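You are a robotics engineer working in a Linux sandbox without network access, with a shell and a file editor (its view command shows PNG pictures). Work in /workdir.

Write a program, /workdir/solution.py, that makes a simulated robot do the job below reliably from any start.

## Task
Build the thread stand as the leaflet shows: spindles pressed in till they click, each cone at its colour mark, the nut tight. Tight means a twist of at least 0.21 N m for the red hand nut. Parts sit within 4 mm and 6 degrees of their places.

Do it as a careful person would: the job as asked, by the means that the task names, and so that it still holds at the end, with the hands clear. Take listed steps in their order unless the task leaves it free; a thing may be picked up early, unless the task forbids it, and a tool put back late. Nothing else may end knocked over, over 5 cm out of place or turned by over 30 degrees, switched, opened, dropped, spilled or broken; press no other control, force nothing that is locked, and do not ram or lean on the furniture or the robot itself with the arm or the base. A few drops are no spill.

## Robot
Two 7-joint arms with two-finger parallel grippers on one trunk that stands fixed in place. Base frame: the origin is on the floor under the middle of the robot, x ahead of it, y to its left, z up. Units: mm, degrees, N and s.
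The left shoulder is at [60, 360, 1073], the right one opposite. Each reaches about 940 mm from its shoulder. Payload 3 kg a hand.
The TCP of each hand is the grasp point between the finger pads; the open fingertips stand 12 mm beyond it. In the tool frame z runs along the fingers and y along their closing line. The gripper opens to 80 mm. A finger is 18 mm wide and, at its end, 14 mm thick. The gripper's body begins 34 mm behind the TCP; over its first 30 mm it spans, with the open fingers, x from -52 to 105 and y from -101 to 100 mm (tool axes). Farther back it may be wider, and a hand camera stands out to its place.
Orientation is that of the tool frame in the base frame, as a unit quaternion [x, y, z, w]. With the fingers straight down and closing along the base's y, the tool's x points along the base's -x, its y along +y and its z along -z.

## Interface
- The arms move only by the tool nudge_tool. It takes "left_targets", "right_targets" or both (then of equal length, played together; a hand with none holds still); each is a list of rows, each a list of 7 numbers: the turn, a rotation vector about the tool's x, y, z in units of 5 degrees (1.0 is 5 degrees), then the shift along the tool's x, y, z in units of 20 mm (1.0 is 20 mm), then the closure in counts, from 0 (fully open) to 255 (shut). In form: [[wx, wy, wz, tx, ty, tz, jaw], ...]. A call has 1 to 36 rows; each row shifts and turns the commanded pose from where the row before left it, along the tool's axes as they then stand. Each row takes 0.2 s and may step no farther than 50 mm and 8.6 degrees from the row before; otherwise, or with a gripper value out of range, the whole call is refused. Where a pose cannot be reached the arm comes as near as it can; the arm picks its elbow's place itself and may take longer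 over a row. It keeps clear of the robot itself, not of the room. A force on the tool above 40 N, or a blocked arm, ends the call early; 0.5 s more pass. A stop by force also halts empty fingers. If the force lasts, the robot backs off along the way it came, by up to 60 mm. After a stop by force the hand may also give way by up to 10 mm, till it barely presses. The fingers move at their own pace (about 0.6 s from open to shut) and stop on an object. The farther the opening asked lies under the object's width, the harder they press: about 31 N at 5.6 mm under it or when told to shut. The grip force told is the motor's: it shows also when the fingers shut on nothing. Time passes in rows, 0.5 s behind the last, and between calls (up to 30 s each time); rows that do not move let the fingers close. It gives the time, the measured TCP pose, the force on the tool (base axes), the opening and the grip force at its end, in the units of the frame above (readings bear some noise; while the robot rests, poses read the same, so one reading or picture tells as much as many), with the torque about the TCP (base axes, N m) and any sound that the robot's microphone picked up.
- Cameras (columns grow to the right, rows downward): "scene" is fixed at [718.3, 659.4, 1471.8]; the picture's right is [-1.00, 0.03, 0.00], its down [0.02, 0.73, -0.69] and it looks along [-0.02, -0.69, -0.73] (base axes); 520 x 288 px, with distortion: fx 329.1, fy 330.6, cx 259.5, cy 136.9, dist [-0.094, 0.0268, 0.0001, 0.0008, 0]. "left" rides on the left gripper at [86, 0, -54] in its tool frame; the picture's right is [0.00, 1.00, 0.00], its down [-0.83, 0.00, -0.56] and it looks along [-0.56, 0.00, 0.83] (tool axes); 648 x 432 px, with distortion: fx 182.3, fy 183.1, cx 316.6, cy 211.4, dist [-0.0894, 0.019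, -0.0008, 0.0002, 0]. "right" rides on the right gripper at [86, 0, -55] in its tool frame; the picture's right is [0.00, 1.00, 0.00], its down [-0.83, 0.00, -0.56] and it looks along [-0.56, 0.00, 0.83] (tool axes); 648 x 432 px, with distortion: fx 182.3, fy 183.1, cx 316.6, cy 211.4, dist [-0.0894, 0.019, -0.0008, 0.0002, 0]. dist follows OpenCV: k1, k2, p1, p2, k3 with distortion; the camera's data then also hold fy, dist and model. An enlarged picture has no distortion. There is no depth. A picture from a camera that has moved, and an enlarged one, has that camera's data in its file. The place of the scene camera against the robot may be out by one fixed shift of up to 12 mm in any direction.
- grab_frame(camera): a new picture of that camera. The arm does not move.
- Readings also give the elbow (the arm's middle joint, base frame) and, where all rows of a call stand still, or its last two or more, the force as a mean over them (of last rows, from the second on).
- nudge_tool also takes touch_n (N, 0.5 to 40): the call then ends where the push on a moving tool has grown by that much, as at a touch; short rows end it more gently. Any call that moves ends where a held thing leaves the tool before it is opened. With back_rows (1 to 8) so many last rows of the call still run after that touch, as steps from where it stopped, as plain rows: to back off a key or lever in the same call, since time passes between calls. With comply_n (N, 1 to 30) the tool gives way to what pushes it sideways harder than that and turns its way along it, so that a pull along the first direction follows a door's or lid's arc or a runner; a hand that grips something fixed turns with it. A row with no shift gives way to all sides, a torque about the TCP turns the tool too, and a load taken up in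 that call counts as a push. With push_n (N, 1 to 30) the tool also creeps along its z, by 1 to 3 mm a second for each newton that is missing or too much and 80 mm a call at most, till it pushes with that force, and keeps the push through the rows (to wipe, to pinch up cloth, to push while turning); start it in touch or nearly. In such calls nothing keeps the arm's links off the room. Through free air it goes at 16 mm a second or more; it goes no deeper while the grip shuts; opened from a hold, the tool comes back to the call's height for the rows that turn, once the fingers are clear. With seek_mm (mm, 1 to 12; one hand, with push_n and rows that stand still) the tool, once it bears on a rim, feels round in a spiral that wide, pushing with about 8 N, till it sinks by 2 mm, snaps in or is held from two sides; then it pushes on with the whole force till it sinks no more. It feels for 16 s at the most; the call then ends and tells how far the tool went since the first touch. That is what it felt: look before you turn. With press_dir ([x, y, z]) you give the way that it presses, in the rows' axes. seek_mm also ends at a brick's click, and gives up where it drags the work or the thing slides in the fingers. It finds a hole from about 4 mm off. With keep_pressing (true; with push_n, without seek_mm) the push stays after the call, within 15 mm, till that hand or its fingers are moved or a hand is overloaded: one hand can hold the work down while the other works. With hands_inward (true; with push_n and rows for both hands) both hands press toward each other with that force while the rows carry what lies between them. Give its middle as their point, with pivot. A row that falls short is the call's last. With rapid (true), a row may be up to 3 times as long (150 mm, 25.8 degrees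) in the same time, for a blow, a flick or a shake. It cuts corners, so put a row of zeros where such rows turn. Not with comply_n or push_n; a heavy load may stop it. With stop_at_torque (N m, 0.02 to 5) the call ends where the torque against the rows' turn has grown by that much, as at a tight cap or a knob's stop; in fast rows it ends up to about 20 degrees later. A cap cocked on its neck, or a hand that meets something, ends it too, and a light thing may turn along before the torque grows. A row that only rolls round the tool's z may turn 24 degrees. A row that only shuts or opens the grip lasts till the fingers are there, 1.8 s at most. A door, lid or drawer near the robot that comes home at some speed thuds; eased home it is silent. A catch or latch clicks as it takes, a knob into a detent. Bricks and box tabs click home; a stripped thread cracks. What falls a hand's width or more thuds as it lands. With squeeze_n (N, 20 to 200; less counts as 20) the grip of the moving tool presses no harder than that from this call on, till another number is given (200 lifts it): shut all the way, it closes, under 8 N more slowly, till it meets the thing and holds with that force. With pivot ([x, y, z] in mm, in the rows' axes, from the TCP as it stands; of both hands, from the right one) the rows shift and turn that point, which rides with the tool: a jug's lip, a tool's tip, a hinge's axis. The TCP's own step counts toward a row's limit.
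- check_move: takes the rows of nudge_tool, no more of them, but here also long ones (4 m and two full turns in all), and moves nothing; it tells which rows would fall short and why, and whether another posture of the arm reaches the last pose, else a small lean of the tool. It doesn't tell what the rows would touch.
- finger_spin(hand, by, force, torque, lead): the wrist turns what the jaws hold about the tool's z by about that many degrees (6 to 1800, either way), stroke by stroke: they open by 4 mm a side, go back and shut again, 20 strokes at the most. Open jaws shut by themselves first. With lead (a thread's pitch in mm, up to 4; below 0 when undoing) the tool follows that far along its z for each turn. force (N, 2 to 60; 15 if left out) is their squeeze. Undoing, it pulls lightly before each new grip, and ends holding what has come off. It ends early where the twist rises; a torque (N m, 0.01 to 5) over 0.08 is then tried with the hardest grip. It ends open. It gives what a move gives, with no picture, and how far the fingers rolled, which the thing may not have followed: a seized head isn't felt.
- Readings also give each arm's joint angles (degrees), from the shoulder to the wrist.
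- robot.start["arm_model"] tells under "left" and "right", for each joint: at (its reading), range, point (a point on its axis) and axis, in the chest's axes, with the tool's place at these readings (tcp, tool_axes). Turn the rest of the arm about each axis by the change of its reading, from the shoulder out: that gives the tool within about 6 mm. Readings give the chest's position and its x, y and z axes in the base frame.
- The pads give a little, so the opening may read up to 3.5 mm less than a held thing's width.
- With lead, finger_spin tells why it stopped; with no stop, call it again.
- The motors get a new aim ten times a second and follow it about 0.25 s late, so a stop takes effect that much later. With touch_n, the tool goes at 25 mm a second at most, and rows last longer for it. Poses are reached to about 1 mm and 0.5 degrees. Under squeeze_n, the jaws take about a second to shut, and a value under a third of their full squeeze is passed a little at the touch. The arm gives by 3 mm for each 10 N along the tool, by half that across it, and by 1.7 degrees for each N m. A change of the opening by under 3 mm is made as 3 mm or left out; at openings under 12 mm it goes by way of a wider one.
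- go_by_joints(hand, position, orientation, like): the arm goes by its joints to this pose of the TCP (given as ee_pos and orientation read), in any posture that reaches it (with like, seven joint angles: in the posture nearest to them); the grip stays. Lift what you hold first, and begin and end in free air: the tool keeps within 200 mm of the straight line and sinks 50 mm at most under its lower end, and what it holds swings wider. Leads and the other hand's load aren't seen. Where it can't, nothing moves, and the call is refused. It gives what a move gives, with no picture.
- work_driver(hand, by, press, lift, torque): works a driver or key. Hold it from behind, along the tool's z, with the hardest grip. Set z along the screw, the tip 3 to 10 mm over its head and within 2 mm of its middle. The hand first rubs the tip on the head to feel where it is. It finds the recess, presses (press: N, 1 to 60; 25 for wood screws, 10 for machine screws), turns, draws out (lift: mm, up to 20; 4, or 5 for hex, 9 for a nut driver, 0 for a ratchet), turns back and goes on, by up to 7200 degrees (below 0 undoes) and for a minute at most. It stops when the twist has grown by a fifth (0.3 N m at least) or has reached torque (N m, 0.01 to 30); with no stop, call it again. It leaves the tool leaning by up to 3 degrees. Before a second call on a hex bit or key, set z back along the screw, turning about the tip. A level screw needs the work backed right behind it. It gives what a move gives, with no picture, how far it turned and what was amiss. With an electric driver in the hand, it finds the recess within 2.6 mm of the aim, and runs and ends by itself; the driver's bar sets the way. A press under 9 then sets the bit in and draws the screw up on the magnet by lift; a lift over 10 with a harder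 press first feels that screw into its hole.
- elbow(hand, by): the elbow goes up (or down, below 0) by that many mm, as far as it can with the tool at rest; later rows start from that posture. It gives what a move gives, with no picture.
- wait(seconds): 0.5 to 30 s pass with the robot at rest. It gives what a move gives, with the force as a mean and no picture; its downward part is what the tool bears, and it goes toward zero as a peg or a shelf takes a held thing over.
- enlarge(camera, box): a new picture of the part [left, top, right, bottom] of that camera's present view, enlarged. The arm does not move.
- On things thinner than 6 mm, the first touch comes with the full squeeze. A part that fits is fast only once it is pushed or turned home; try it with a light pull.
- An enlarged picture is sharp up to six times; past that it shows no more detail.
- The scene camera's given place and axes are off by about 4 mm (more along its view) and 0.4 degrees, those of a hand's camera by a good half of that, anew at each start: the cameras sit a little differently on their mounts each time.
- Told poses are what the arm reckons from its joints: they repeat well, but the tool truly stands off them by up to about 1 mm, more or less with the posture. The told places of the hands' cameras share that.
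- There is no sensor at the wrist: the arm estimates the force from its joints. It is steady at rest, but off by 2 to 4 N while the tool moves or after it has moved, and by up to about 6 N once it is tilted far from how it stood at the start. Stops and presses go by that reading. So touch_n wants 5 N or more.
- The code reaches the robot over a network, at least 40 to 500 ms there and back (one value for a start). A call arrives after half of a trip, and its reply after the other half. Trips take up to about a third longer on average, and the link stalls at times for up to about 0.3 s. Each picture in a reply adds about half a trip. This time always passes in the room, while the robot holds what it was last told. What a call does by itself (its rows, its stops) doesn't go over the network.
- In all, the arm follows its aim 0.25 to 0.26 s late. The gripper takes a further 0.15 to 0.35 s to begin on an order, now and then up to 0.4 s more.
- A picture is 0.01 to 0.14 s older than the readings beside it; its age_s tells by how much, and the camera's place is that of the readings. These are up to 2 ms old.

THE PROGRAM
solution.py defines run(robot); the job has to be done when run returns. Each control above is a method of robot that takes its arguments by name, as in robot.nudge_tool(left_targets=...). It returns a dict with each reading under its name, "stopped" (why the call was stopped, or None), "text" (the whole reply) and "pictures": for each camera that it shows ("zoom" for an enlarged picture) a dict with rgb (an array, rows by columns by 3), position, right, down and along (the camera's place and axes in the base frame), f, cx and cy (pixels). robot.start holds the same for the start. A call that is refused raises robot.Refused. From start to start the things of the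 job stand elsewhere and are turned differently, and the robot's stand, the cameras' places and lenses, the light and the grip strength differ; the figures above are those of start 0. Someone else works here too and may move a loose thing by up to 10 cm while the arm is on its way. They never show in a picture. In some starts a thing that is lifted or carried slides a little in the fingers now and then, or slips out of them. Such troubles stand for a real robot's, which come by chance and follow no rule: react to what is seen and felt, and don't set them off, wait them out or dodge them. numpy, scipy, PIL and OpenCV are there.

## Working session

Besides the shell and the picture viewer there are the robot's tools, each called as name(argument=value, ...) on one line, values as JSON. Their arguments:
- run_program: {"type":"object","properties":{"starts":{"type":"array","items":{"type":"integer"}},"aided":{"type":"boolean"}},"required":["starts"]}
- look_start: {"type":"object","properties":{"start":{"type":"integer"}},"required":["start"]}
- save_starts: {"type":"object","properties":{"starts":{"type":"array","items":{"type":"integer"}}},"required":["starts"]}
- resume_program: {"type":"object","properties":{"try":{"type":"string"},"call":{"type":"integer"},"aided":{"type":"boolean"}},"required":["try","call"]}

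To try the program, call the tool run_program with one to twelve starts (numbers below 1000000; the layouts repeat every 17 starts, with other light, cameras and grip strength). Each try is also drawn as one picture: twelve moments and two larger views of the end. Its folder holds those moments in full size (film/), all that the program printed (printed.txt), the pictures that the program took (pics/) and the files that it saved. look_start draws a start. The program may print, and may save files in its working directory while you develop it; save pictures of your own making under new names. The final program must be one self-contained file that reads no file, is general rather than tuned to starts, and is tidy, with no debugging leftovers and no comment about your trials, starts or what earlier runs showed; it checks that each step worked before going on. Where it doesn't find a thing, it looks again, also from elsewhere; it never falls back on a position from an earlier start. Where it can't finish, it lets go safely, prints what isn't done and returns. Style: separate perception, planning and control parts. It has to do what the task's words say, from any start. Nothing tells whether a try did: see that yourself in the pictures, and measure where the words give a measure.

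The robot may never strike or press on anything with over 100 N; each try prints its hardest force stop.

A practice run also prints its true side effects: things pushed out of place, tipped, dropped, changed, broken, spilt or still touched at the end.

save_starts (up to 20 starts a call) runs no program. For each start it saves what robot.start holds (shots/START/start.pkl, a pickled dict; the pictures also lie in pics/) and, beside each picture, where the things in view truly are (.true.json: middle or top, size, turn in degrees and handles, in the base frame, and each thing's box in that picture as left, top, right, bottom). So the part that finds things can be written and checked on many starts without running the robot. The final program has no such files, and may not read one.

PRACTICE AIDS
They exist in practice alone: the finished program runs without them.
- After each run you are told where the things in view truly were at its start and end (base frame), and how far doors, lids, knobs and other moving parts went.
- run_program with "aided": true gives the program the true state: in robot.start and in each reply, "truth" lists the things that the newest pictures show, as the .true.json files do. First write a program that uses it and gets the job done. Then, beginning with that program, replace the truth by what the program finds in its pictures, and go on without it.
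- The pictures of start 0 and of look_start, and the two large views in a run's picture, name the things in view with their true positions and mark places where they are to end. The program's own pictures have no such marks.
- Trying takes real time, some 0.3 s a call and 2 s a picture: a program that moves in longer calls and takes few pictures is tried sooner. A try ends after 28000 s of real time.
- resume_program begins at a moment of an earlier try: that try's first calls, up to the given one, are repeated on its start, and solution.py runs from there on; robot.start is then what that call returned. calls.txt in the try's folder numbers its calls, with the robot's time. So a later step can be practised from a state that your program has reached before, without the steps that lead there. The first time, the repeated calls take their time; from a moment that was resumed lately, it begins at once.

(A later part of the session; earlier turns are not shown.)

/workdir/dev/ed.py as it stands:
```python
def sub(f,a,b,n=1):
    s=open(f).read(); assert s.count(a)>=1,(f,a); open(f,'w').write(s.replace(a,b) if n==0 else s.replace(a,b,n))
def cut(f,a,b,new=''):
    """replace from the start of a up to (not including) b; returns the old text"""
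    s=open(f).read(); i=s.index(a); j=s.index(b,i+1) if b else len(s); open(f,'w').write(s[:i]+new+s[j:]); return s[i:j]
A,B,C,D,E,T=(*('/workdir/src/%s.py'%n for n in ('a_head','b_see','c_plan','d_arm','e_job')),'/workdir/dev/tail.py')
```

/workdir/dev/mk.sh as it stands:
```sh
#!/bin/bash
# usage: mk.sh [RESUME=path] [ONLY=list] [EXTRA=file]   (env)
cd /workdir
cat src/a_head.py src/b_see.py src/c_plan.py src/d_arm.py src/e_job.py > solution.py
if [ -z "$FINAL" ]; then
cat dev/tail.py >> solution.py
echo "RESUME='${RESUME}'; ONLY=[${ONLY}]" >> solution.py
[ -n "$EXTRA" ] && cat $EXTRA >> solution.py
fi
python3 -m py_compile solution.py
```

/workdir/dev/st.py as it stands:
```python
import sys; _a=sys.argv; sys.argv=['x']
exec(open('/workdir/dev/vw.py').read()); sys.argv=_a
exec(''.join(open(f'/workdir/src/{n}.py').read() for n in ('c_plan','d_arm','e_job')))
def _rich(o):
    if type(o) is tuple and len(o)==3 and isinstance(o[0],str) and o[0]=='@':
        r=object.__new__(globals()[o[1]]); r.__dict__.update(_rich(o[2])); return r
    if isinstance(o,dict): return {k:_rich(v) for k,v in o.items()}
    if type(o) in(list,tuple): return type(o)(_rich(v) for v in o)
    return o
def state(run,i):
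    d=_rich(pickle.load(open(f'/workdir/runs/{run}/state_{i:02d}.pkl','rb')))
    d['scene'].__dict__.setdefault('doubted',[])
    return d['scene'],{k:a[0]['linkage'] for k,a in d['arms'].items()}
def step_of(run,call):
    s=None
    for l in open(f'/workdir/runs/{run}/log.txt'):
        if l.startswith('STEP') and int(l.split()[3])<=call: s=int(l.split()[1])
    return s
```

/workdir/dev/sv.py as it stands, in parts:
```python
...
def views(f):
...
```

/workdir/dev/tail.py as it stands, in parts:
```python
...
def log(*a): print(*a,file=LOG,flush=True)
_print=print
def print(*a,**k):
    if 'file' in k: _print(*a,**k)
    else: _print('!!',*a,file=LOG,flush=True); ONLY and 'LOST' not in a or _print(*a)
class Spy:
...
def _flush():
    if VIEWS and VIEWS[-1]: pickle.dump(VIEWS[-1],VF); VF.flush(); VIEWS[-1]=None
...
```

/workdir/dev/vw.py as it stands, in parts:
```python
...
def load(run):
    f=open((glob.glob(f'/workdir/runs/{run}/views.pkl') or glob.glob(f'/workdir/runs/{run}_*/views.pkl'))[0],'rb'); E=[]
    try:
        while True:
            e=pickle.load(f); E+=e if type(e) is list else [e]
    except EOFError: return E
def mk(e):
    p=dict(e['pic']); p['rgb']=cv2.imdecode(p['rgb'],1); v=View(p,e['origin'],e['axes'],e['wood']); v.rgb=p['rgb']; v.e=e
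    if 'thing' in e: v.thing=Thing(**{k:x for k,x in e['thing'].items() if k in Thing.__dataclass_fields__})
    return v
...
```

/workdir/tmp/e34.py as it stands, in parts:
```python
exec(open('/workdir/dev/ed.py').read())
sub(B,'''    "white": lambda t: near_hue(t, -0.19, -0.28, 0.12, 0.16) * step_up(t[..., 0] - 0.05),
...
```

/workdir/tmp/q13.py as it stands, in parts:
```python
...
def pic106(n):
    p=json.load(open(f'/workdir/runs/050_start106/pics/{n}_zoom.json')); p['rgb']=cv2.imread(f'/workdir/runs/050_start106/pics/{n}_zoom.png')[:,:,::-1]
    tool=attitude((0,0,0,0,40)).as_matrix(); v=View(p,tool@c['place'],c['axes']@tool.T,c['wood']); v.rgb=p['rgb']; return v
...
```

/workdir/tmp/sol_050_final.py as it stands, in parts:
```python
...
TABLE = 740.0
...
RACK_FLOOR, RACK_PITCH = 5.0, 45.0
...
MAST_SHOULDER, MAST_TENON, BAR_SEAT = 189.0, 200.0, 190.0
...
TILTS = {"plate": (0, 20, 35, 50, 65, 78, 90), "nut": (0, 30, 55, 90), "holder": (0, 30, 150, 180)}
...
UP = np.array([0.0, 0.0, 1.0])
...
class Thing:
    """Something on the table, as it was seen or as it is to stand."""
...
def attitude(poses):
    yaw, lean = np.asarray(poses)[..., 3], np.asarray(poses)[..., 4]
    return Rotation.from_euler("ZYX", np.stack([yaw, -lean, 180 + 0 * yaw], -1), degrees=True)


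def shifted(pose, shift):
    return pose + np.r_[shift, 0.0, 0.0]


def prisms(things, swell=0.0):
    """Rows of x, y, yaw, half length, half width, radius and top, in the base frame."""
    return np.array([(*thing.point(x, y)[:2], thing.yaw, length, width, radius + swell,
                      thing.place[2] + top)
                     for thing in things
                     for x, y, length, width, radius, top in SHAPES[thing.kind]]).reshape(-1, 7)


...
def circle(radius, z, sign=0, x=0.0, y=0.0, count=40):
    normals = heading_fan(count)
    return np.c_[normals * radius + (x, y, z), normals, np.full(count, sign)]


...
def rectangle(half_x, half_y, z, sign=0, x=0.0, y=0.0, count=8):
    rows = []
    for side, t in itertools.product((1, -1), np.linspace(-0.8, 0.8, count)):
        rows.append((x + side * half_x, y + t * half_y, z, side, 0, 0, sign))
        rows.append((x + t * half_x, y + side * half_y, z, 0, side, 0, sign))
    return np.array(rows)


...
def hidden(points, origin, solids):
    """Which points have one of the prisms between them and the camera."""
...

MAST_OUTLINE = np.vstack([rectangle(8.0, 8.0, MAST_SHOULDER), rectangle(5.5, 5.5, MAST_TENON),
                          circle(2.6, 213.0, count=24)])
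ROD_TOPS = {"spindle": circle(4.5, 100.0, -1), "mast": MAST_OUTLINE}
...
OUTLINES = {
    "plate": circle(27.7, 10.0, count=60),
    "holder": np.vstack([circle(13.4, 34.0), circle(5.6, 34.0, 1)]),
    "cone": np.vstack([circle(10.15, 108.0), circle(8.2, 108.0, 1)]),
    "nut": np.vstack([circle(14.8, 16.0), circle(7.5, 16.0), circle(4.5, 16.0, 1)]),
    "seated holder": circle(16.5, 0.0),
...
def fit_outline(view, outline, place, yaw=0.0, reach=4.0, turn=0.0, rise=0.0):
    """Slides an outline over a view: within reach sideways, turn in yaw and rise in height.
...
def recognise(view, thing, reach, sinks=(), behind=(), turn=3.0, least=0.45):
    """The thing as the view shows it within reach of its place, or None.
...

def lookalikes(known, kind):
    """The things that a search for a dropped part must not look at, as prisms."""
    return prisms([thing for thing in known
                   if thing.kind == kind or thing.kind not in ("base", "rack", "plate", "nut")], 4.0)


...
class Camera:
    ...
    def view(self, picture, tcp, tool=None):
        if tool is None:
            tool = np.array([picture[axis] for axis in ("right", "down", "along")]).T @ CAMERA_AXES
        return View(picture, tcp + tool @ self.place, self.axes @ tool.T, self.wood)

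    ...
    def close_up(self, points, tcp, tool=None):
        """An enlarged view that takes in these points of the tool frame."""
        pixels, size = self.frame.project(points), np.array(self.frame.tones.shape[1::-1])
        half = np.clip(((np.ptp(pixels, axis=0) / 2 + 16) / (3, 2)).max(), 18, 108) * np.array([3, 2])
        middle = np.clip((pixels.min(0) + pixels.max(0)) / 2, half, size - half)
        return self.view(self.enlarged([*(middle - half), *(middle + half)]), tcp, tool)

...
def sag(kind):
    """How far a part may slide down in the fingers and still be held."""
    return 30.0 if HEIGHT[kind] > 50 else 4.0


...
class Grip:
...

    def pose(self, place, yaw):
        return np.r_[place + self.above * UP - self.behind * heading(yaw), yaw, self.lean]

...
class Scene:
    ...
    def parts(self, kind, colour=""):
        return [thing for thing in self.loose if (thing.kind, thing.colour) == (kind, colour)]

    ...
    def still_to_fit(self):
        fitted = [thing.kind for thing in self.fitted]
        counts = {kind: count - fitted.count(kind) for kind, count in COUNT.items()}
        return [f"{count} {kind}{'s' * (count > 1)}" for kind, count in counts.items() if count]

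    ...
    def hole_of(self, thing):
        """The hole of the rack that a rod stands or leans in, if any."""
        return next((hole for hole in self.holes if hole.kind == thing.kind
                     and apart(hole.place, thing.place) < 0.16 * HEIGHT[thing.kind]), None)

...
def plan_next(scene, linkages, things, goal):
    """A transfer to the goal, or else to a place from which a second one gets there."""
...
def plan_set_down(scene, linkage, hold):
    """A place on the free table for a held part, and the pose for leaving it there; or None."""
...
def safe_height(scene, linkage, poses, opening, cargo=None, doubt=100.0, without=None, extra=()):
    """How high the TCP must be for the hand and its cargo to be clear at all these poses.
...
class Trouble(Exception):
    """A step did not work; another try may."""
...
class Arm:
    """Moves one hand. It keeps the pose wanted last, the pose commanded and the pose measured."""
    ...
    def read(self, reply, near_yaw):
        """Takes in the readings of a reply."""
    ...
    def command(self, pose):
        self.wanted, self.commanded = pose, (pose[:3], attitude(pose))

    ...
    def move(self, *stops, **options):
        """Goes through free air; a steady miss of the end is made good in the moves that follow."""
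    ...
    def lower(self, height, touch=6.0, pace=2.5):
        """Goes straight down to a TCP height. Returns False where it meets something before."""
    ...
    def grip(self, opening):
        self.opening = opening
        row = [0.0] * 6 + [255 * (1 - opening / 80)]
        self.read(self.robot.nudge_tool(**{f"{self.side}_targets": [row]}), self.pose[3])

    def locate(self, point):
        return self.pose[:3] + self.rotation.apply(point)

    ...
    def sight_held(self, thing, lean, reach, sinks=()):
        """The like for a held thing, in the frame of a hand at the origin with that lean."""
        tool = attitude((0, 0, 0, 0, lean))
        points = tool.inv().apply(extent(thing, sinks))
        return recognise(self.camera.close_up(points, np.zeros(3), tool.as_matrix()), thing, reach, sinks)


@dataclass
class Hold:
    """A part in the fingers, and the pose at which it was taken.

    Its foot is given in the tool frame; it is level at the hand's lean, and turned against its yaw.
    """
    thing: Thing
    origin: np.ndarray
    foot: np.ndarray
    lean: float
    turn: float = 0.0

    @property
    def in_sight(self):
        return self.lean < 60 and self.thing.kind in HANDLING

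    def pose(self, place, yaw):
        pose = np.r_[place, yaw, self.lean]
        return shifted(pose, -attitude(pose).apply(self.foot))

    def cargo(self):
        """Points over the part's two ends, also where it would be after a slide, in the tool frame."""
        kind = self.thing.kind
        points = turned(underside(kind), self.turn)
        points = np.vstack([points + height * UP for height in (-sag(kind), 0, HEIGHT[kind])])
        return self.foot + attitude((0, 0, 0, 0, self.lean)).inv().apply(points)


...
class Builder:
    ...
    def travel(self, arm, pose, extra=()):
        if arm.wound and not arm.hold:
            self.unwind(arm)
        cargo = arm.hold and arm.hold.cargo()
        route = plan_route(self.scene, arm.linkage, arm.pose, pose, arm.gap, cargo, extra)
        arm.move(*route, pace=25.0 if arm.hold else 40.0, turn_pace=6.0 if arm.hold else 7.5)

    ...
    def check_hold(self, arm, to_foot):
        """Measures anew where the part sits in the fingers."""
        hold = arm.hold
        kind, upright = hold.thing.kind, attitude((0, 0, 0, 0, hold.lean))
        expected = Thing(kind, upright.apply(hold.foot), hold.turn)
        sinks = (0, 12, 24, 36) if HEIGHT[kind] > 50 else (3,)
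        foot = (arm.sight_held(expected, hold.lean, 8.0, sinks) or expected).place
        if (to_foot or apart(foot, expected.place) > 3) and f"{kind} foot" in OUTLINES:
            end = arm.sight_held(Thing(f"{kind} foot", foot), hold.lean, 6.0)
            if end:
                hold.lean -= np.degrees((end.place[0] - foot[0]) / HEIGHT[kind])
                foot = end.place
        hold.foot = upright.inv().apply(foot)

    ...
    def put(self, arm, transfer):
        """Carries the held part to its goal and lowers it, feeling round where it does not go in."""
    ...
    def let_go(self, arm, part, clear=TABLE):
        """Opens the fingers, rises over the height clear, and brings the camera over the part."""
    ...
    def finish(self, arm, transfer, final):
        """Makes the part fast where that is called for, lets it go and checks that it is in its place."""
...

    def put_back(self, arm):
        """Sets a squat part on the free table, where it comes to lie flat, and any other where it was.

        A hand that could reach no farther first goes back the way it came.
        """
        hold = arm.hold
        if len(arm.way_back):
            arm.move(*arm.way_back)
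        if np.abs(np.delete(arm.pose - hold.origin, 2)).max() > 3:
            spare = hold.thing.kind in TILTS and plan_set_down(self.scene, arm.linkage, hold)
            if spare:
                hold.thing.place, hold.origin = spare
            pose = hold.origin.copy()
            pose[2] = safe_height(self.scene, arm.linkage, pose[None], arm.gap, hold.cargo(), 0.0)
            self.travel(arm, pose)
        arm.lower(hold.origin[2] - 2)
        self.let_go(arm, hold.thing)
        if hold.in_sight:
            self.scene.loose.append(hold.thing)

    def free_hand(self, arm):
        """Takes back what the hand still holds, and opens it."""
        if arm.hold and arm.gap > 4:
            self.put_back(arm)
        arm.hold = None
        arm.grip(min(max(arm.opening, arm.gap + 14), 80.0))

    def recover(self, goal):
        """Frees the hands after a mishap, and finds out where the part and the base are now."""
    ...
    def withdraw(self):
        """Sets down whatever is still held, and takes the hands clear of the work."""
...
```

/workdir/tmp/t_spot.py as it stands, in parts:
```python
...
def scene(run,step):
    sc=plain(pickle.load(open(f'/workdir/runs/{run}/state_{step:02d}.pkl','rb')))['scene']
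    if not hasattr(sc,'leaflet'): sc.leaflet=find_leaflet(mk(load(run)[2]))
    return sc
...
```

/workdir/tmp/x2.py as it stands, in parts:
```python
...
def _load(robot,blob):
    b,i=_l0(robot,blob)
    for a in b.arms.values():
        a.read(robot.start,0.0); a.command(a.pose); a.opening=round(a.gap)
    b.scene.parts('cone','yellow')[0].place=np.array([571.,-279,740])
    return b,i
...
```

```bash
cd /workdir; cat > tmp/ed53.py <<'E'
exec(open('/workdir/dev/ed.py').read())
sub(B,'''MAST_OUTLINE = np.vstack([rectangle(8.0, 8.0, MAST_SHOULDER), rectangle(5.5, 5.5, MAST_TENON),
                          circle(2.6, 213.0, count=24)])''','''MAST_OUTLINE = np.vstack([rectangle(7.9, 7.9, MAST_SHOULDER), rectangle(5.4, 5.4, MAST_TENON),
                          circle(3.05, 213.0, count=24)])''')
sub(B,'''def lookalikes(known, kind):''','''def recognise_slid(view, tops, lean):
    """A held mast that has slid and tipped, from a view in the tool frame and places for its shoulder.

    Returns its foot and the lean of the hand that sets it upright, or None.
    """
    def fit(top, lean, reach, rise):
        tool, level = attitude((0, 0, 0, 0, lean)), copy.copy(view)
        level.origin, level.axes = tool.apply(view.origin), tool.apply(view.axes)
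        mast = Thing("mast", tool.apply(top) - MAST_SHOULDER * UP)
        outline = MAST_OUTLINE[~hidden(mast.place + MAST_OUTLINE[:, :3], level.origin, prisms([mast]))]
        foot, _, quality = fit_outline(level, outline, mast.place, 0.0, reach, 0.0, rise)
        return quality, lean, *tool.inv().apply([foot + MAST_SHOULDER * UP, foot])

    fits = [fit(top, lean + tip, 5.0, 7.0) for top in tops for tip in (-6, 0, 6, 12)]
    _, lean, top, _ = max(fits, key=lambda fit: fit[0])
    quality, lean, _, foot = max((fit(top, lean + tip, 1.0, 2.0) for tip in range(-5, 6)), key=lambda fit: fit[0])
    return (foot, lean) if quality > 0.62 else None


def lookalikes(known, kind):''')
sub(D,'''        return recognise(self.camera.close_up(points, np.zeros(3), tool.as_matrix()), thing, reach, sinks)
''','''        return recognise(self.camera.close_up(points, np.zeros(3), tool.as_matrix()), thing, reach, sinks)

    def sight_slid(self, hold):
        """Looks for the held mast toward the fingertips. Returns its foot and lean, or None."""
        slides = [(ahead, 0, MAST_SHOULDER - sink) for ahead in (8, 16) for sink in (0, 12, 24, 36)]
        tops = hold.foot + attitude((0, 0, 0, 0, hold.lean)).inv().apply(slides)
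        points = np.vstack([tops + (x, y, 0) for x in (-8, 30) for y in (-8, 8)])
        return recognise_slid(self.camera.close_up(points, np.zeros(3), np.eye(3)), tops, hold.lean)
''')
sub(E,'''    turn: float = 0.0

    @property
    def in_sight''','''    turn: float = 0.0
    slid: bool = False

    @property
    def in_sight''')
sub(E,'''        foot = (arm.sight_held(expected, hold.lean, 8.0, sinks) or expected).place
''','''        seen = arm.sight_held(expected, hold.lean, 8.0, sinks)
        askew = kind == "mast" and not seen and arm.sight_slid(hold)
        if askew:
            hold.foot, hold.lean, hold.slid = *askew, True
            raise Trouble("the mast has slid to the fingertips")
        foot = (seen or expected).place
''')
cut(E,'    def put_back(self, arm):','    def free_hand(self, arm):','''    def lower_held(self, arm):
        """Carries the held part to the pose for leaving it, and lowers it till it bears on something."""
        hold = arm.hold
        if hold.is_away(arm.pose):
            pose = hold.origin.copy()
            pose[2] = safe_height(self.scene, arm.linkage, pose[None], arm.gap, hold.cargo(), 0.0)
            self.travel(arm, pose)
        arm.lower(hold.origin[2] - 2)

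    def set_aside(self, arm):
        """Lowers the held part on the free table. Returns whether there is room for that."""
        hold = arm.hold
        spare = plan_set_down(self.scene, arm.linkage, hold)
        if spare:
            hold.thing.place, hold.origin = spare
            hold.thing.yaw = hold.origin[3] + hold.turn
            self.lower_held(arm)
        return bool(spare)

    def put_back(self, arm):
        """Leaves the held part where it was taken, or on the free table if it may not come to rest there.

        That goes for a squat part, and for a rod that has slid or misses its hole.
        A hand that could reach no farther first goes back the way it came.
        """
        hold = arm.hold
        if len(arm.way_back):
            arm.move(*arm.way_back)
        unsteady = hold.slid or (hold.thing.kind in TILTS and hold.is_away(arm.pose))
        if not (unsteady and self.set_aside(arm)):
            self.lower_held(arm)
            if self.scene.hole_of(hold.thing) and arm.locate(hold.foot)[2] > TABLE + RACK_FLOOR + 10:
                self.set_aside(arm)
        self.let_go(arm, hold.thing)
        if hold.in_sight:
            self.scene.loose.append(hold.thing)

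''')
sub(E,'''    def pose(self, place, yaw):
        pose = np.r_[place, yaw, self.lean]''','''    def is_away(self, pose):
        return np.abs(np.delete(pose - self.origin, 2)).max() > 3

    def pose(self, place, yaw):
        pose = np.r_[place, yaw, self.lean]''')
E
python3 tmp/ed53.py && cat > tmp/q18.py <<'E'
__name__='x'
exec(open('/workdir/tmp/q13.py').read())
def toolview(v,lean):
    T=attitude((0,0,0,0,lean)).inv(); w=copy.copy(v); w.origin,w.axes=T.apply(v.origin),T.apply(v.axes); return w
T=attitude((0,0,0,0,40))
tops=T.inv().apply([(a,0,21-s) for a in (8,16) for s in (0,12,24,36)])
for n in (474,492,522):
    t=time.time(); r=recognise_slid(toolview(pic106(n),40),tops,40.0); print(n,r and (T.apply(r[0]),r[1]),time.time()-t)
print('truth foot', np.array([7.1,-1.3,-81.2])-106.5*np.array([np.sin(np.radians(6)),0,np.cos(np.radians(6))]))
E
python3 tmp/q18.py; grep -n "PICK mast" -A14 runs/051_start106/log.txt | cut -c1-220; awk 'length>110' src/*.py
```

```text
474 (array([  -1.37,   -0.09, -185.53]), 45.0) 1.3648335933685303
492 (array([  -0.52,    0.05, -173.7 ]), 45.0) 1.4073772430419922
522 (array([  -3.46,    0.05, -173.32]), 46.0) 1.4372339248657227
truth foot [  -4.03   -1.3  -187.12]
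440:PICK mast [ 812.1 -206.5  745. ] Grip(side='right', lean=40, behind=0, above=168) [ 812.1 -206.5  913.   -74.1   40. ] -> [823.9  11.4 924.  -10.8  40. ]
441-    378 r grip 32 31.5 [ 700.2 -479.8 1050.   -19.8   19.8] F [-0.1  0.5  0.3] T 0.15 
442-    379 r [ 812.1 -206.5  986.7  -74.1   40. ] e [-1.1  0.9  0.   0.  -0.2] F [ 1.4 -0.3  0.5] T 0.06 g 31.5 q49,-7,-35,76  
443-  survey 99 s0 p0 h0 c0 m1 b1 n1
444-  see 100 mast [ 812.1 -206.5  745. ] d [-0.6 -0.   0. ] yaw 21.0 q 0.58 [([812.0, -208.0], [745.0, 958.0], -71.0, 0)]
445-    382 r [ 811.5 -206.5  986.7  -69.    40. ] e [-1.   0.7  0.2  0.2 -0.1] F [ 0.8 -0.4 -0.8] T 0.1 g 31.5 q46,-6,-37,70  
446-    383 r [ 811.5 -206.5  986.7  -69.    40. ] e [-0.1  0.1  0.1  0.2 -0.1] F [ 0.5  0.1 -0.6] T 0.08 g 31.5 q46,-6,-37,70  
447-    384 r [ 811.5 -206.5  913.   -69.    40. ] e [-0.2 -0.1 -0.7  0.2 -0.1] F [-0.1  0.3 -0.2] T 0.09 g 31.5 q51,-6,-38,65 touch 
448-    385 r grip 0.0 15.8 [ 811.3 -206.6  912.3  -68.8   39.9] F [ 0.1  0.3 -0.2] T 0.09 
449-WATCH stops [[811.0, -207.0, 957.0, -69.0, 40.0]]
450-    386 r [ 811.5 -206.5  957.3  -69.    40. ] e [-0.2 -1.  -1.   0.2 -0.1] F [-0.1 -0.2 -2. ] T 0.04 g 15.8 q48,-6,-38,68  
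451-WATCH stops [[811.0, -208.0, 1021.0, -69.0, 40.0], [645.0, 45.0, 1021.0, -11.0, 40.0], [802.0, 16.0, 1021.0, -11.0, 40.0], [802.0, 16.0, 993.0, -11.0, 40.0]]
452-    387 r [802.3  15.5 993.3 -10.8  39.9] e [-0.4  0.5 -1.3 -0.2 -0. ] F [-0.7  0.5  0. ] T 0.21 g 15.8 q44,5,-47,39  
453-  see 101 mast [  -0.    -0.  -167.3] d [0.8 0.1 0. ] yaw 90.0 q 0.66 []
454-  held square mast true centre in hand frame [  2.3  -0.6 -61. ] model [ -0.   -0.  -60.8] tilt 0
    quality, lean, _, foot = max((fit(top, lean + tip, 1.0, 2.0) for tip in range(-5, 6)), key=lambda fit: fit[0])
```

```bash
cd /workdir; cat > tmp/ed54.py <<'E'
exec(open('/workdir/dev/ed.py').read())
sub(B,'''    fits = [fit(top, lean + tip, 5.0, 7.0) for top in tops for tip in (-6, 0, 6, 12)]
    _, lean, top, _ = max(fits, key=lambda fit: fit[0])
    quality, lean, _, foot = max((fit(top, lean + tip, 1.0, 2.0) for tip in range(-5, 6)), key=lambda fit: fit[0])
''','''    rough = [fit(top, lean + tip, 5.0, 7.0) for top in tops for tip in (-6, 0, 6, 12)]
    _, lean, top, _ = max(rough, key=lambda fit: fit[0])
    fine = [fit(top, lean + tip, 1.0, 2.0) for tip in range(-5, 6)]
    quality, lean, _, foot = max(fine, key=lambda fit: fit[0])
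''')
sub(E,'''        arm.lower(hold.origin[2] - 2)

    def set_aside''','''        arm.lower(hold.origin[2] - (15 if hold.slid else 2))

    def set_aside''')
E
python3 tmp/ed54.py; cat > dev/x_106b.py <<'E'
_rs=recognise_slid
def recognise_slid(v,t,l):
    STATE['qs']=[]; r=_rs(v,t,l); log('NOTE slid',len(VIEWS)-1,r and (attitude((0,0,0,0,40)).apply(r[0]),r[1]),max(x[2] for x in STATE['qs'][-11:])); return r
def run(robot):
    robot=Spy(robot); b,_=_load(robot,open('/workdir/runs/051_start106/state_16.pkl','rb').read())
    for a in b.arms.values(): a.read(robot.start,0.0); a.command(a.pose)
    try:
        arm=b.arms['right']; arm.opening=0.0
        goal=b.scene.goal('mast',0.0); t=plan_next(b.scene,b.linkages,b.scene.parts('mast'),goal); m=t.thing; b.scene.loose.remove(m)
        pose=t.grip.pose(m.place,-69.0); m.yaw=21.0
        arm.hold=Hold(m,pose,attitude((0,0,0,0,40)).inv().apply([0,0,-167.3]),40.0,90.0); b.underway=True
        if NOSLID: Arm.sight_slid=lambda s,h: None
        try: b.put(arm,t); b.finish(arm,t,True)
        except Trouble as e: print(e); b.recover(goal)
        for k in ('mast','bar','nut'):
            if not any(x.kind==k for x in b.scene.fitted): log('====',k); b.fit(k)
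        b.withdraw(); print(b.scene.still_to_fit())
    except Exception:
        log(traceback.format_exc()); _print(traceback.format_exc().split('\n')[-2][-100:])
    _flush()
NOSLID=False
E
EXTRA=dev/x_106b.py dev/mk.sh
```

```text
(no output)
```

resume_program(try="050_start106", call=417, aided=true)

```text
start 106: the program ran to its end; ended at 1432 s after 223 calls; force stops 0; side effects: none; picture: runs/053_start106/film.png
truly, at the start (base frame, mm): stand base middle [816.0, 12.0, 762.0], turned -101.0 degrees; black cone plate middle [647.0, -214.0, 745.0], turned -83.0 degrees; cone holder middle [653.0, 155.0, 757.0], turned -119.0 degrees; red thread cone middle [615.0, 288.0, 794.0], turned -127.0 degrees; black cone plate middle [561.0, -273.0, 745.0], turned -100.0 degrees; cone holder middle [652.0, 91.0, 757.0], turned -92.0 degrees; white thread cone middle [896.0, 255.0, 794.0], turned -89.0 degrees; black cone plate middle [729.0, -223.0, 745.0], turned -97.0 degrees; cone holder middle [636.0, -4.0, 757.0], turned -63.0 degrees; blue thread cone middle [807.0, 349.0, 794.0], turned -96.0 degrees; black cone plate middle [725.0, -339.0, 745.0], turned -73.0 degrees; cone holder middle [623.0, -97.0, 757.0], turned -110.0 degrees; yellow thread cone middle [732.0, 264.0, 794.0], turned -70.0 degrees; square mast middle [811.0, -208.0, 851.0], turned -74.0 degrees; thread guide bar middle [563.0, -70.0, 746.0], turned -89.0 degrees; spindle middle [824.0, -252.0, 795.0], turned -74.0 degrees
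truly, at the end (base frame, mm): stand base middle [816.0, 12.0, 762.0], turned -101.0 degrees; black cone plate middle [848.0, 132.0, 777.0], turned -54.0 degrees; red thread cone middle [845.0, 133.0, 836.0], turned -97.0 degrees; black cone plate middle [834.0, 62.0, 777.0], turned -61.0 degrees; white thread cone middle [836.0, 62.0, 836.0], turned -105.0 degrees; black cone plate middle [801.0, -112.0, 777.0], turned -116.0 degrees; blue thread cone middle [817.0, -40.0, 836.0], turned -122.0 degrees; black cone plate middle [815.0, -40.0, 777.0], turned -44.0 degrees; yellow thread cone middle [803.0, -112.0, 836.0], turned -84.0 degrees; square mast middle [824.0, 11.0, 862.0], turned -10.0 degrees; thread guide bar middle [824.0, 10.0, 952.0], turned -103.0 degrees; red hand nut middle [824.0, 11.0, 966.0], turned -175.0 degrees; pin block middle [836.0, -295.0, 752.0], turned -74.0 degrees
the mast has slid to the fingertips
[]
```

```bash
cd /workdir; grep -v WATCH runs/053_start106/log.txt | head -60 | cut -c1-200
```

```text
    1 r [ 811.8 -206.3 1001.4  -72.    40.1] e [ 0.3 -0.2  0.6  0.   0. ] F [-0.2  0.7 -2.2] T -0.08 g 15.3 q47,-4,-38,75  
    2 r [802.3  15.5 993.3 -10.8  40. ] e [-1.1  0.1 -0.   0.1 -0.1] F [-0.9 -0.6  0.2] T 0.28 g 15.3 q44,7,-49,39  
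  see 0 mast [  -0.    -0.  -167.3] d None  q 0.50 []
  held square mast true centre in hand frame [  7.   -0.3 -81.3] model [ -0.3  -0.  -60.8] tilt 5
NOTE slid 1 (array([  -1.3,   -0. , -185.2]), 45.0) 0.7762853389156632
!! the mast has slid to the fingertips
NOTE put back
    5 r [669.  190.1 924.6  42.1  45. ] e [-1.3  0.1  2.3  0.3  0.1] F [0.9 0.2 4.9] T 0.12 g 15.3 q49,18,-58,5  
    6 r [669.  190.1 909.6  42.1  45. ] e [-0.4 -0.2 17.1  0.3  0.1] F [ 0.2 -0.2  2.6] T 0.09 g 15.3 q49,18,-58,5 touch ["stopped in row 4 (right hand): touch; cmd lies on the row's line, as far alon
    7 r [669.  190.1 909.6  42.1  45. ] e [-0.4 -0.2 17.1  0.4  0.1] F [ 0.2 -0.1  2.4] T 0.08 g 15.3 q49,18,-58,5 touch ["stopped in row 4 (right hand): touch; cmd lies on the row's line, as far alon
    8 r grip 32 32.3 [668.6 189.9 926.6  42.4  45.1] F [ 0.3 -0.2  1.8] T 0.09 
    9 r [663.6 185.2 981.7  42.1  45. ] e [-0.2 -0.5  1.7  0.3  0.1] F [0.7 1.2 0.3] T 0.1 g 32.3 q43,24,-54,9  
    10 r grip 46.3 46.4 [663.4 184.8 983.5  42.4  45.1] F [0.7 1.1 0.3] T 0.12 
    11 r [ 634.5  158.7 1010.    42.1   35. ] e [-0.2  0.1  0.8 -0.4 -0. ] F [1.2 0.2 0. ] T 0.18 g 46.4 q36,36,-44,23  
    12 r grip 80.0 80.0 [ 634.4  158.8 1010.8   41.7   35. ] F [1.1 0.3 0. ] T 0.16 
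  survey 2 s0 p0 h0 c0 m1 b1 n1
    14 r [ 700. -480. 1050.  -20.   20.] e [ 0.8  0.1  0.4  0.1 -0.2] F [0.  0.4 0.3] T 0.19 g 80.0 q11,25,-13,36  
    15 l [ 780.7   29.1 1030.   -24.7   35. ] e [ 0.1  0.1 -0.5 -0.   0. ] F [ 1.2 -0.7  0.6] T 0.01 g 55.9 q37,34,-39,26  
    16 l grip 80.0 79.8 [ 780.9   29.3 1029.6  -24.7   35. ] F [ 1.3 -0.7  0.6] T 0.0 
  survey 3 s0 p0 h0 c0 m1 b1 n1
    18 l [ 788.5   27.6 1004.   -24.5   35. ] e [-0.4  0.2 -0.1 -0.3  0.1] F [ 1.4 -1.3  0.2] T 0.11 g 79.8 q41,32,-41,24  
  see 4 mast [823.9  11.4 756. ] d None  q 0.47 []
RECOVER []
==== mast
PICK mast [680. 200. 740.] Grip(side='left', lean=40, behind=0, above=168) [680.  200.  908.   42.1  40. ] -> [823.9  11.4 924.  -10.8  40. ]
    20 l grip 32 31.9 [ 788.2   28.  1003.8  -24.7   35. ] F [ 1.5 -1.3  0.1] T 0.11 
    21 l [680.  200.  981.7  42.1  40. ] e [-0.7  0.1 -0.2 -0.1  0.1] F [ 1.   1.  -0.7] T 0.12 g 31.9 q16,6,-59,43  
  survey 5 s0 p0 h0 c0 m1 b1 n1
  see 6 mast [680. 200. 740.] d [-2.  -2.2  0. ] yaw 131.4 q 0.67 [([678.0, 198.0], [740.0, 953.0], 42.0, 0)]
    24 l [678.  197.8 981.7  41.4  40. ] e [ 0.8  0.4 -0.3  0.   0.1] F [ 0.8  1.5 -1.2] T 0.12 g 31.9 q16,6,-59,43  
    25 l [678.  197.8 981.7  41.4  40. ] e [-0.2  0.8 -0.2  0.   0.1] F [ 1.1  1.  -1.5] T 0.21 g 31.9 q16,6,-59,43  
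    26 l [678.  197.8 981.7  41.4  40. ] e [ 0.6 -0.7 -0.3  0.   0.1] F [ 1.   1.6 -1.5] T 0.11 g 31.9 q16,6,-59,43  
    27 l [678.  197.8 908.   41.4  40. ] e [ 0.1 -0.3 -0.4 -0.  -0.3] F [ 1.   1.3 -0.4] T 0.26 g 31.9 q24,4,-66,39 touch 
    28 l grip 0.0 15.8 [678.  197.5 907.6  41.4  39.7] F [ 1.1  1.3 -0.5] T 0.27 
    29 l [678.  197.8 917.6  41.4  40. ] e [-0.1 -0.4  0.1  0.2 -0.3] F [ 0.5  1.1 -3. ] T 0.12 g 15.8 q22,4,-65,39  
    30 l [802.1  15.5 993.6 -10.8  39.7] e [ 0.5  0.7 -0.2  0.1 -0.2] F [ 1.4  0.6 -2.5] T 0.06 g 15.8 q42,21,-52,24  
  see 7 mast [   0.2   -0.  -167.6] d [0.1 0.  0. ] yaw 90.7 q 0.67 []
  held square mast true centre in hand frame [  0.4  -0.1 -61.4] model [ -0.4  -0.  -61.1] tilt 0
  see 8 mast foot [   0.3    0.  -167.6] d [0.1 0.3 0. ] yaw 0.0 q 0.67 []
  held square mast true centre in hand frame [  0.4  -0.1 -61.4] model [ -0.4  -0.  -61.1] tilt 0
  see 9 socket [823.9  11.4 740. ] d [ 0.3 -0.5  0. ] yaw -10.8 q 0.72 [([816.0, 12.0], [740.0, 784.0], -101.0, 0)]
    34 l [823.8  10.7 993.4 -10.8  39.7] e [-0.1 -0.6  0.5  0.2 -0.2] F [ 1.3 -1.4 -1.7] T 0.0 g 15.8 q46,22,-50,26  
    35 l [823.8  10.7 956.6 -10.8  39.7] e [-0.  -0.6 -0.6  0.1 -0.2] F [ 2.9 -0.7 -0.3] T 0.17 g 15.8 q49,19,-52,24  
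    36 l [823.8  10.7 920.6 -10.8  39.7] e [-0.6  0.1  2.9  0.1  0.4] F [ 1.1 -0.5  4.7] T 0.13 g 15.8 q51,16,-55,21 touch 
    37 l grip 32 31.7 [823.2  10.8 923.4 -10.6  40. ] F [ 1.3 -0.8  1.5] T 0.13 
    38 l [793.5  16.7 997.7 -10.8  39.7] e [-0.6  0.4  0.   0.1  0.1] F [ 1.1 -0.4 -0.3] T 0.33 g 31.7 q39,20,-52,23  
  see 10 mast [824.2  10.9 756. ] d [0.3 0.4 0. ] yaw -10.5 q 0.78 [([824.0, 11.0], [756.0, 969.0], -11.0, 0)]
==== bar
    40 l [ 700.  480. 1050.   20.   20.] e [0.3 0.2 0.4 0.  0. ] F [ 3.2  1.4 -1.5] T 0.01 g 31.7 q11,25,-13,36  
PICK bar [564.4 -69.9 740. ] Grip(side='right', lean=40, behind=0, above=17) [ 564.4  -69.9  757.  -268.7   40. ] -> [ 823.9   11.4  963.  -280.8   40. ]
    41 r grip 38 37.8 [ 700.6 -479.8 1050.3  -20.    19.8] F [ 0.3 -0.2  0.5] T 0.06 
    43 r [ 564.4  -69.9  780.7 -268.7   40. ] e [ 0.8  0.1  0.5 -0.   0.2] F [ 1.6 -0.8  0.5] T 0.15 g 37.8 q37,24,65,25  
  survey 11 s0 p0 h0 c0 m0 b1 n1
  see 12 bar [564.4 -69.9 740. ] d [-1.6  0.9  0. ] yaw 1.1 q 0.82 [([563.0, -70.0], [740.0, 752.0], -89.0, 0)]
    46 r [ 562.8  -69.1  780.7 -268.9   40. ] e [ 0.8 -0.4  0.5  0.2  0.2] F [ 2.1 -0.9  0.3] T 0.16 g 37.8 q36,24,66,25  
    47 r [ 562.8  -69.1  780.7 -268.9   40. ] e [ 0.8 -0.3  0.7  0.3 -0.2] F [ 2.  -0.9  0.1] T 0.13 g 37.8 q36,24,65,25  
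    48 r [ 562.8  -69.1  780.7 -268.9   40. ] e [-0.3 -0.1 -0.4 -0.3 -0.3] F [ 1.9 -0.7  0.4] T 0.14 g 37.8 q36,24,66,24  
    49 r [ 562.8  -69.1  757.  -268.9   40. ] e [ 0.2  0.4  0.3 -0.3  0.2] F [ 1.4 -1.5  1.3] T 0.14 g 37.8 q40,25,67,23 touch 
    50 r grip 0.0 21.6 [ 563.   -68.7  757.2 -269.2   40.1] F [ 1.6 -1.5  1.4] T 0.14 
    51 r [ 562.8  -69.1  767.2 -268.9   40. ] e [-0.4  0.2  0.1 -0.3  0.2] F [ 1.9 -1.6 -1.7] T 0.14 g 21.6 q39,25,67,24  
```

```bash
cd /workdir; python3 - <<'E'
exec(open('/workdir/dev/ed.py').read())
sub(E,'''            pose = hold.origin.copy()
            pose[2] = safe_height(self.scene, arm.linkage, pose[None], arm.gap, hold.cargo(), 0.0)
            self.travel(arm, pose)
        arm.lower(hold.origin[2] - (15''','''            pose = shifted(hold.origin, (sag(hold.thing.kind) + 5) * UP)
            pose[2] = safe_height(self.scene, arm.linkage, pose[None], arm.gap, hold.cargo(), 0.0)
            self.travel(arm, pose)
        arm.lower(hold.origin[2] - (15''')
E
sed 's/^NOSLID=False/NOSLID=True/' dev/x_106b.py > dev/x_106c.py; EXTRA=dev/x_106c.py dev/mk.sh
```

```text
(no output)
```

resume_program(try="050_start106", call=417, aided=true)

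```text
start 106: the program ran to its end; ended at 1702 s after 363 calls; force stops 0; side effects: none; picture: runs/054_start106/film.png
truly, at the start (base frame, mm): stand base middle [816.0, 12.0, 762.0], turned -101.0 degrees; black cone plate middle [647.0, -214.0, 745.0], turned -83.0 degrees; cone holder middle [653.0, 155.0, 757.0], turned -119.0 degrees; red thread cone middle [615.0, 288.0, 794.0], turned -127.0 degrees; black cone plate middle [561.0, -273.0, 745.0], turned -100.0 degrees; cone holder middle [652.0, 91.0, 757.0], turned -92.0 degrees; white thread cone middle [896.0, 255.0, 794.0], turned -89.0 degrees; black cone plate middle [729.0, -223.0, 745.0], turned -97.0 degrees; cone holder middle [636.0, -4.0, 757.0], turned -63.0 degrees; blue thread cone middle [807.0, 349.0, 794.0], turned -96.0 degrees; black cone plate middle [725.0, -339.0, 745.0], turned -73.0 degrees; cone holder middle [623.0, -97.0, 757.0], turned -110.0 degrees; yellow thread cone middle [732.0, 264.0, 794.0], turned -70.0 degrees; square mast middle [811.0, -208.0, 851.0], turned -74.0 degrees; thread guide bar middle [563.0, -70.0, 746.0], turned -89.0 degrees; spindle middle [824.0, -252.0, 795.0], turned -74.0 degrees
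truly, at the end (base frame, mm): stand base middle [816.0, 12.0, 762.0], turned -101.0 degrees; black cone plate middle [848.0, 132.0, 777.0], turned -54.0 degrees; red thread cone middle [845.0, 133.0, 836.0], turned -97.0 degrees; black cone plate middle [834.0, 62.0, 777.0], turned -61.0 degrees; white thread cone middle [836.0, 62.0, 836.0], turned -105.0 degrees; black cone plate middle [801.0, -111.0, 777.0], turned -116.0 degrees; blue thread cone middle [817.0, -40.0, 836.0], turned -122.0 degrees; black cone plate middle [815.0, -40.0, 777.0], turned -44.0 degrees; yellow thread cone middle [803.0, -112.0, 836.0], turned -84.0 degrees; square mast middle [824.0, 11.0, 862.0], turned -9.0 degrees; thread guide bar middle [824.0, 11.0, 952.0], turned -100.0 degrees; red hand nut middle [824.0, 11.0, 966.0], turned -174.0 degrees; pin block middle [836.0, -295.0, 752.0], turned -74.0 degrees
the mast does not go in
Trying again: the mast is no longer where it was.
[]
```

```bash
cd /workdir; grep -v WATCH runs/054_start106/log.txt | awk '/put back/{f=1} f' | awk '/==== bar/{exit} 1' | grep -v "  held" | cut -c1-170 | grep -vE "^ +[0-9]+ [lr] (grip|\[)" | head -50;  grep -v WATCH runs/054_start106/log.txt | grep -A9 -m1 "put back" | cut -c1-150; grep -E "see .* mast" runs/054_start106/log.txt | head -8 | cut -c1-120
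```

```text
NOTE put back
  survey 9 s0 p0 h0 c0 m1 b1 n1
  survey 10 s0 p0 h0 c0 m1 b1 n1
  see 11 mast [824.2  12.1 756. ] d None  q 0.47 []
RECOVER [('square mast', [771.0, 265.0, 748.0], -138.0, 90)]
==== mast
PICK mast [680. 200. 740.] Grip(side='left', lean=40, behind=0, above=168) [680.  200.  908.   42.1  40. ] -> [823.9  11.4 924.  -10.8  40. ]
  survey 12 s0 p0 h0 c0 m1 b1 n1
  see 13 mast [680. 200. 740.] d None  q 0.10 []
  see 14 mast [680. 200. 740.] d None  q 0.23 []
!! Trying again: the mast is no longer where it was.
  survey 15 s0 p0 h0 c0 m0 b1 n1
  survey 16 s0 p0 h0 c0 m0 b1 n1
NOTE fallen 17 fallen mast [770.8 265.2 740. ] 42 0.0 q 0.82 True [([771.0, 265.0, 748.0], -138.0, 90)]
  survey 18 s0 p0 h0 c0 m0 b1 n1
RECOVER [('square mast', [771.0, 265.0, 748.0], -138.0, 90)]
  survey 19 s0 p0 h0 c0 m0 b1 n1
NOTE fallen 20 fallen mast [770.8 265.1 740. ] 42 0.0 q 0.82 True [([771.0, 265.0, 748.0], -138.0, 90)]
NOTE take fallen mast Grip(side='left', lean=np.float64(0.0), behind=-0.0, above=16.0) [770.8 265.1 756.   42.    0. ] -> fallen mast [670.  80. 756.  45.   0.] 48
  survey 21 s0 p0 h0 c0 m0 b1 n1
NOTE fallen 22 fallen mast [670.6  80.  740. ] 45 0.0 q 0.79 True [([671.0, 80.0, 748.0], -135.0, 90)]
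  survey 23 s0 p0 h0 c0 m0 b1 n1
NOTE fallen 24 fallen mast [670.7  80.1 740. ] 45 0.0 q 0.79 True [([671.0, 80.0, 748.0], -135.0, 90)]
NOTE take fallen mast Grip(side='left', lean=66.0, behind=0, above=135.0) [690.8 100.3 756.   45.2 -24. ] -> mast [ 660. -170.  875.    0.   66.] 32
  see 25 mast [ 660. -170.  740.] d [-0.4  0.4  0. ] yaw 0.2 q 0.74 [([659.0, -170.0], [740.0, 953.0], 0.0, 0)]
PICK mast [ 660. -170.  740.] Grip(side='left', lean=40, behind=0, above=168) [ 660. -170.  908.    0.   40.] -> [823.9  11.4 924.  -10.8  40. ]
  survey 26 s0 p0 h0 c0 m1 b1 n1
  see 27 mast [ 660. -170.  740.] d [-0.5 -0.1  0. ] yaw -0.9 q 0.69 [([659.0, -170.0], [740.0, 953.0], 0.0, 0)]
  see 28 mast [   0.1   -0.  -166.9] d [-1.9 -0.2 -2.7] yaw 0.2 q 0.72 []
  see 29 mast foot [  -1.9   -0.2 -169.6] d [1.2 0.3 0. ] yaw 0.0 q 0.72 []
  see 30 socket [823.9  11.4 740. ] d [ 0.3 -0.7  0. ] yaw -10.8 q 0.72 [([816.0, 12.0], [740.0, 784.0], -101.0, 0)]
  see 31 mast [824.2  10.7 756. ] d [0.1 0.  0. ] yaw -10.4 q 0.75 [([824.0, 11.0], [756.0, 969.0], -10.0, 0)]
NOTE put back
    85 r [ 812.1 -206.5  974.5  -69.    40. ] e [-0.3 -0.3 -0.3 -0.1 -0.2] F [-0.2 -0.2  0.3] T 0.08 g 15.3 q47,-3,-40,70  
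    86 r [ 812.1 -206.5  911.   -69.    40. ] e [-0.6  0.1 30.2 -0.1 -0.2] F [ 0.2 -0.7  0.9] T 0.03 g 15.3 q49,-3,-40,68 touch ["stopped in row 17 (r
    87 r [ 812.1 -206.5  911.   -69.    40. ] e [-0.5  0.2 30.2 -0.1 -0.2] F [ 0.1 -0.7  1.2] T 0.04 g 15.3 q49,-3,-40,68 touch ["stopped in row 4 (ri
    89 r [688.3 193.2 942.4  42.1  42.1] e [ 0.4  1.1  0.7 -0.  -0.2] F [0.8 0.8 0.1] T 0.13 g 15.3 q49,17,-36,10  
    90 r [688.3 193.2 905.4  42.1  42.1] e [-0. -0. 11.  0.  0.] F [1.4 0.1 1.4] T 0.17 g 15.3 q52,14,-37,8 touch ["stopped in row 15 (right hand): to
    91 r [688.3 193.2 905.4  42.1  42.1] e [ 0.2  0.1 10.9 -0.1  0. ] F [1.3 0.6 1.6] T 0.16 g 15.3 q52,14,-38,8 touch ["stopped in row 5 (right hand)
    92 r grip 32 32.3 [688.5 193.3 916.2  42.   42. ] F [1.1 0.4 1.1] T 0.12 
    93 r [659.9 181.9 981.7  42.1  42.1] e [ 0.8 -0.5  0.4 -0.1  0. ] F [1.4 0.2 0.2] T 0.02 g 32.3 q40,18,-38,10  
    94 r grip 46.3 46.2 [659.9 181.7 982.   42.   42.1] F [ 1.6 -0.3  0.1] T 0.05 
  see 0 mast [  -0.    -0.  -167.3] d None  q 0.49 []
  see 1 mast foot [  -0.    -0.  -167.3] d [-6.  4.  0.] yaw 0.0 q 0.55 []
  see 3 mast [  -1.3    4.  -167.4] d None  q 0.43 []
  see 4 mast foot [  -1.3    4.  -167.4] d [-1.6  2.2  0. ] yaw 0.0 q 0.55 []
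  see 6 mast [  -1.6    6.2 -167.4] d None  q 0.46 []
  see 7 mast foot [  -1.6    6.2 -167.4] d [-0.2  4.5  0. ] yaw 0.0 q 0.52 []
  see 11 mast [824.2  12.1 756. ] d None  q 0.47 []
  see 13 mast [680. 200. 740.] d None  q 0.10 []
```

```bash
cd /workdir; cat dev/vw.py | head -30; cat > tmp/q19.py <<'E'
exec(open('/workdir/dev/st.py').read())
import glob
cv2.setNumThreads(2)
OLD=np.vstack([rectangle(8.0,8.0,189),rectangle(5.5,5.5,200),circle(2.6,213.0,count=24)]); NEW=MAST_OUTLINE
_fo=fit_outline; QS=[]
def fit_outline(*a,**k):
    r=_fo(*a,**k); QS.append(r[2]); return r
rows=[]; racks=[]
for d in sorted(glob.glob('/workdir/runs/04[678]_start*/views.pkl')):
    f=open(d,'rb')
    while True:
        try: e=pickle.load(f)
        except EOFError: break
        if e.get('thing',{}).get('kind')!='mast': continue
        v=mk(e); out=[]
        for o in (OLD,NEW):
            OUTLINES['mast']=o; QS.clear(); r=recognise(v,v.thing,8.0,e['rise']); out.append((r,max(QS)))
        (a,qa),(b,qb)=out
        if bool(a)!=bool(b): print('differs',d.split('/')[3],v.thing.place,bool(a),bool(b),round(qa,2),round(qb,2))
        elif a: rows.append((*(b.place-a.place),b.yaw-a.yaw,qa,qb))
r=np.array(rows); np.set_printoptions(precision=2,suppress=True); print(len(r),'mean',r.mean(0),'\nmax',np.abs(r).max(0),'\np95',np.percentile(np.abs(r),95,axis=0),'min q',r[:,4:].min(0))
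E
time python3 tmp/q19.py
```

```text
import glob,pickle,time,sys,os
exec(''.join(open(f'/workdir/src/{n}.py').read() for n in ('a_head','b_see')))
np.set_printoptions(precision=2,suppress=True,linewidth=220)
def load(run):
    f=open((glob.glob(f'/workdir/runs/{run}/views.pkl') or glob.glob(f'/workdir/runs/{run}_*/views.pkl'))[0],'rb'); E=[]
    try:
        while True:
            e=pickle.load(f); E+=e if type(e) is list else [e]
    except EOFError: return E
def mk(e):
    p=dict(e['pic']); p['rgb']=cv2.imdecode(p['rgb'],1); v=View(p,e['origin'],e['axes'],e['wood']); v.rgb=p['rgb']; v.e=e
    if 'thing' in e: v.thing=Thing(**{k:x for k,x in e['thing'].items() if k in Thing.__dataclass_fields__})
    return v
def draw(v,outline=None,place=None,yaw=0,label=''):
    im=v.rgb[:,:,::-1].copy()
    if outline is not None:
        for u,w in v.project(turned(outline[:,:3],yaw)+place): cv2.circle(im,(int(u*8),int(w*8)),8,(0,0,255),-1,cv2.LINE_AA,3)
    cv2.putText(im,label,(3,16),0,0.6,(0,255,255),1); return im
def sheet(ims,cols,W=432):
    ims=[cv2.resize(i,(W,W*2//3),interpolation=cv2.INTER_AREA) for i in ims]
    while len(ims)%cols: ims.append(0*ims[0])
    cv2.imwrite('/workdir/tmp/m.png',np.vstack([np.hstack(ims[i:i+cols]) for i in range(0,len(ims),cols)]))
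if __name__=='__main__' and len(sys.argv)>3:
    E=load(sys.argv[1]); ims=[]
    for i in sys.argv[3:]:
        v=mk(E[int(i)])
        if os.environ.get('O') and hasattr(v,'thing'):
            t=v.thing; p,y,q=fit_outline(v,OUTLINES[t.kind],t.place,t.yaw,6,3 if t.kind in('bar','mast') else 0); ims.append(draw(v,OUTLINES[t.kind],p,y,'%s q%.2f'%(i,q)))
        else: ims.append(draw(v,label=i))
    sheet(ims,int(sys.argv[2]),int(os.environ.get('W',432)))
differs 048_start254 [768.09  20.62 756.  ] True False 0.46 0.56
62 mean [-0.16 -0.01  0.03 -0.01  0.6   0.69] 
max [1.91 0.88 3.79 4.75 0.75 0.78] 
p95 [1.35 0.44 2.62 2.42 0.71 0.77] min q [0.45 0.52]
real	1m1.400s
user	0m52.254s
sys	0m12.110s
```

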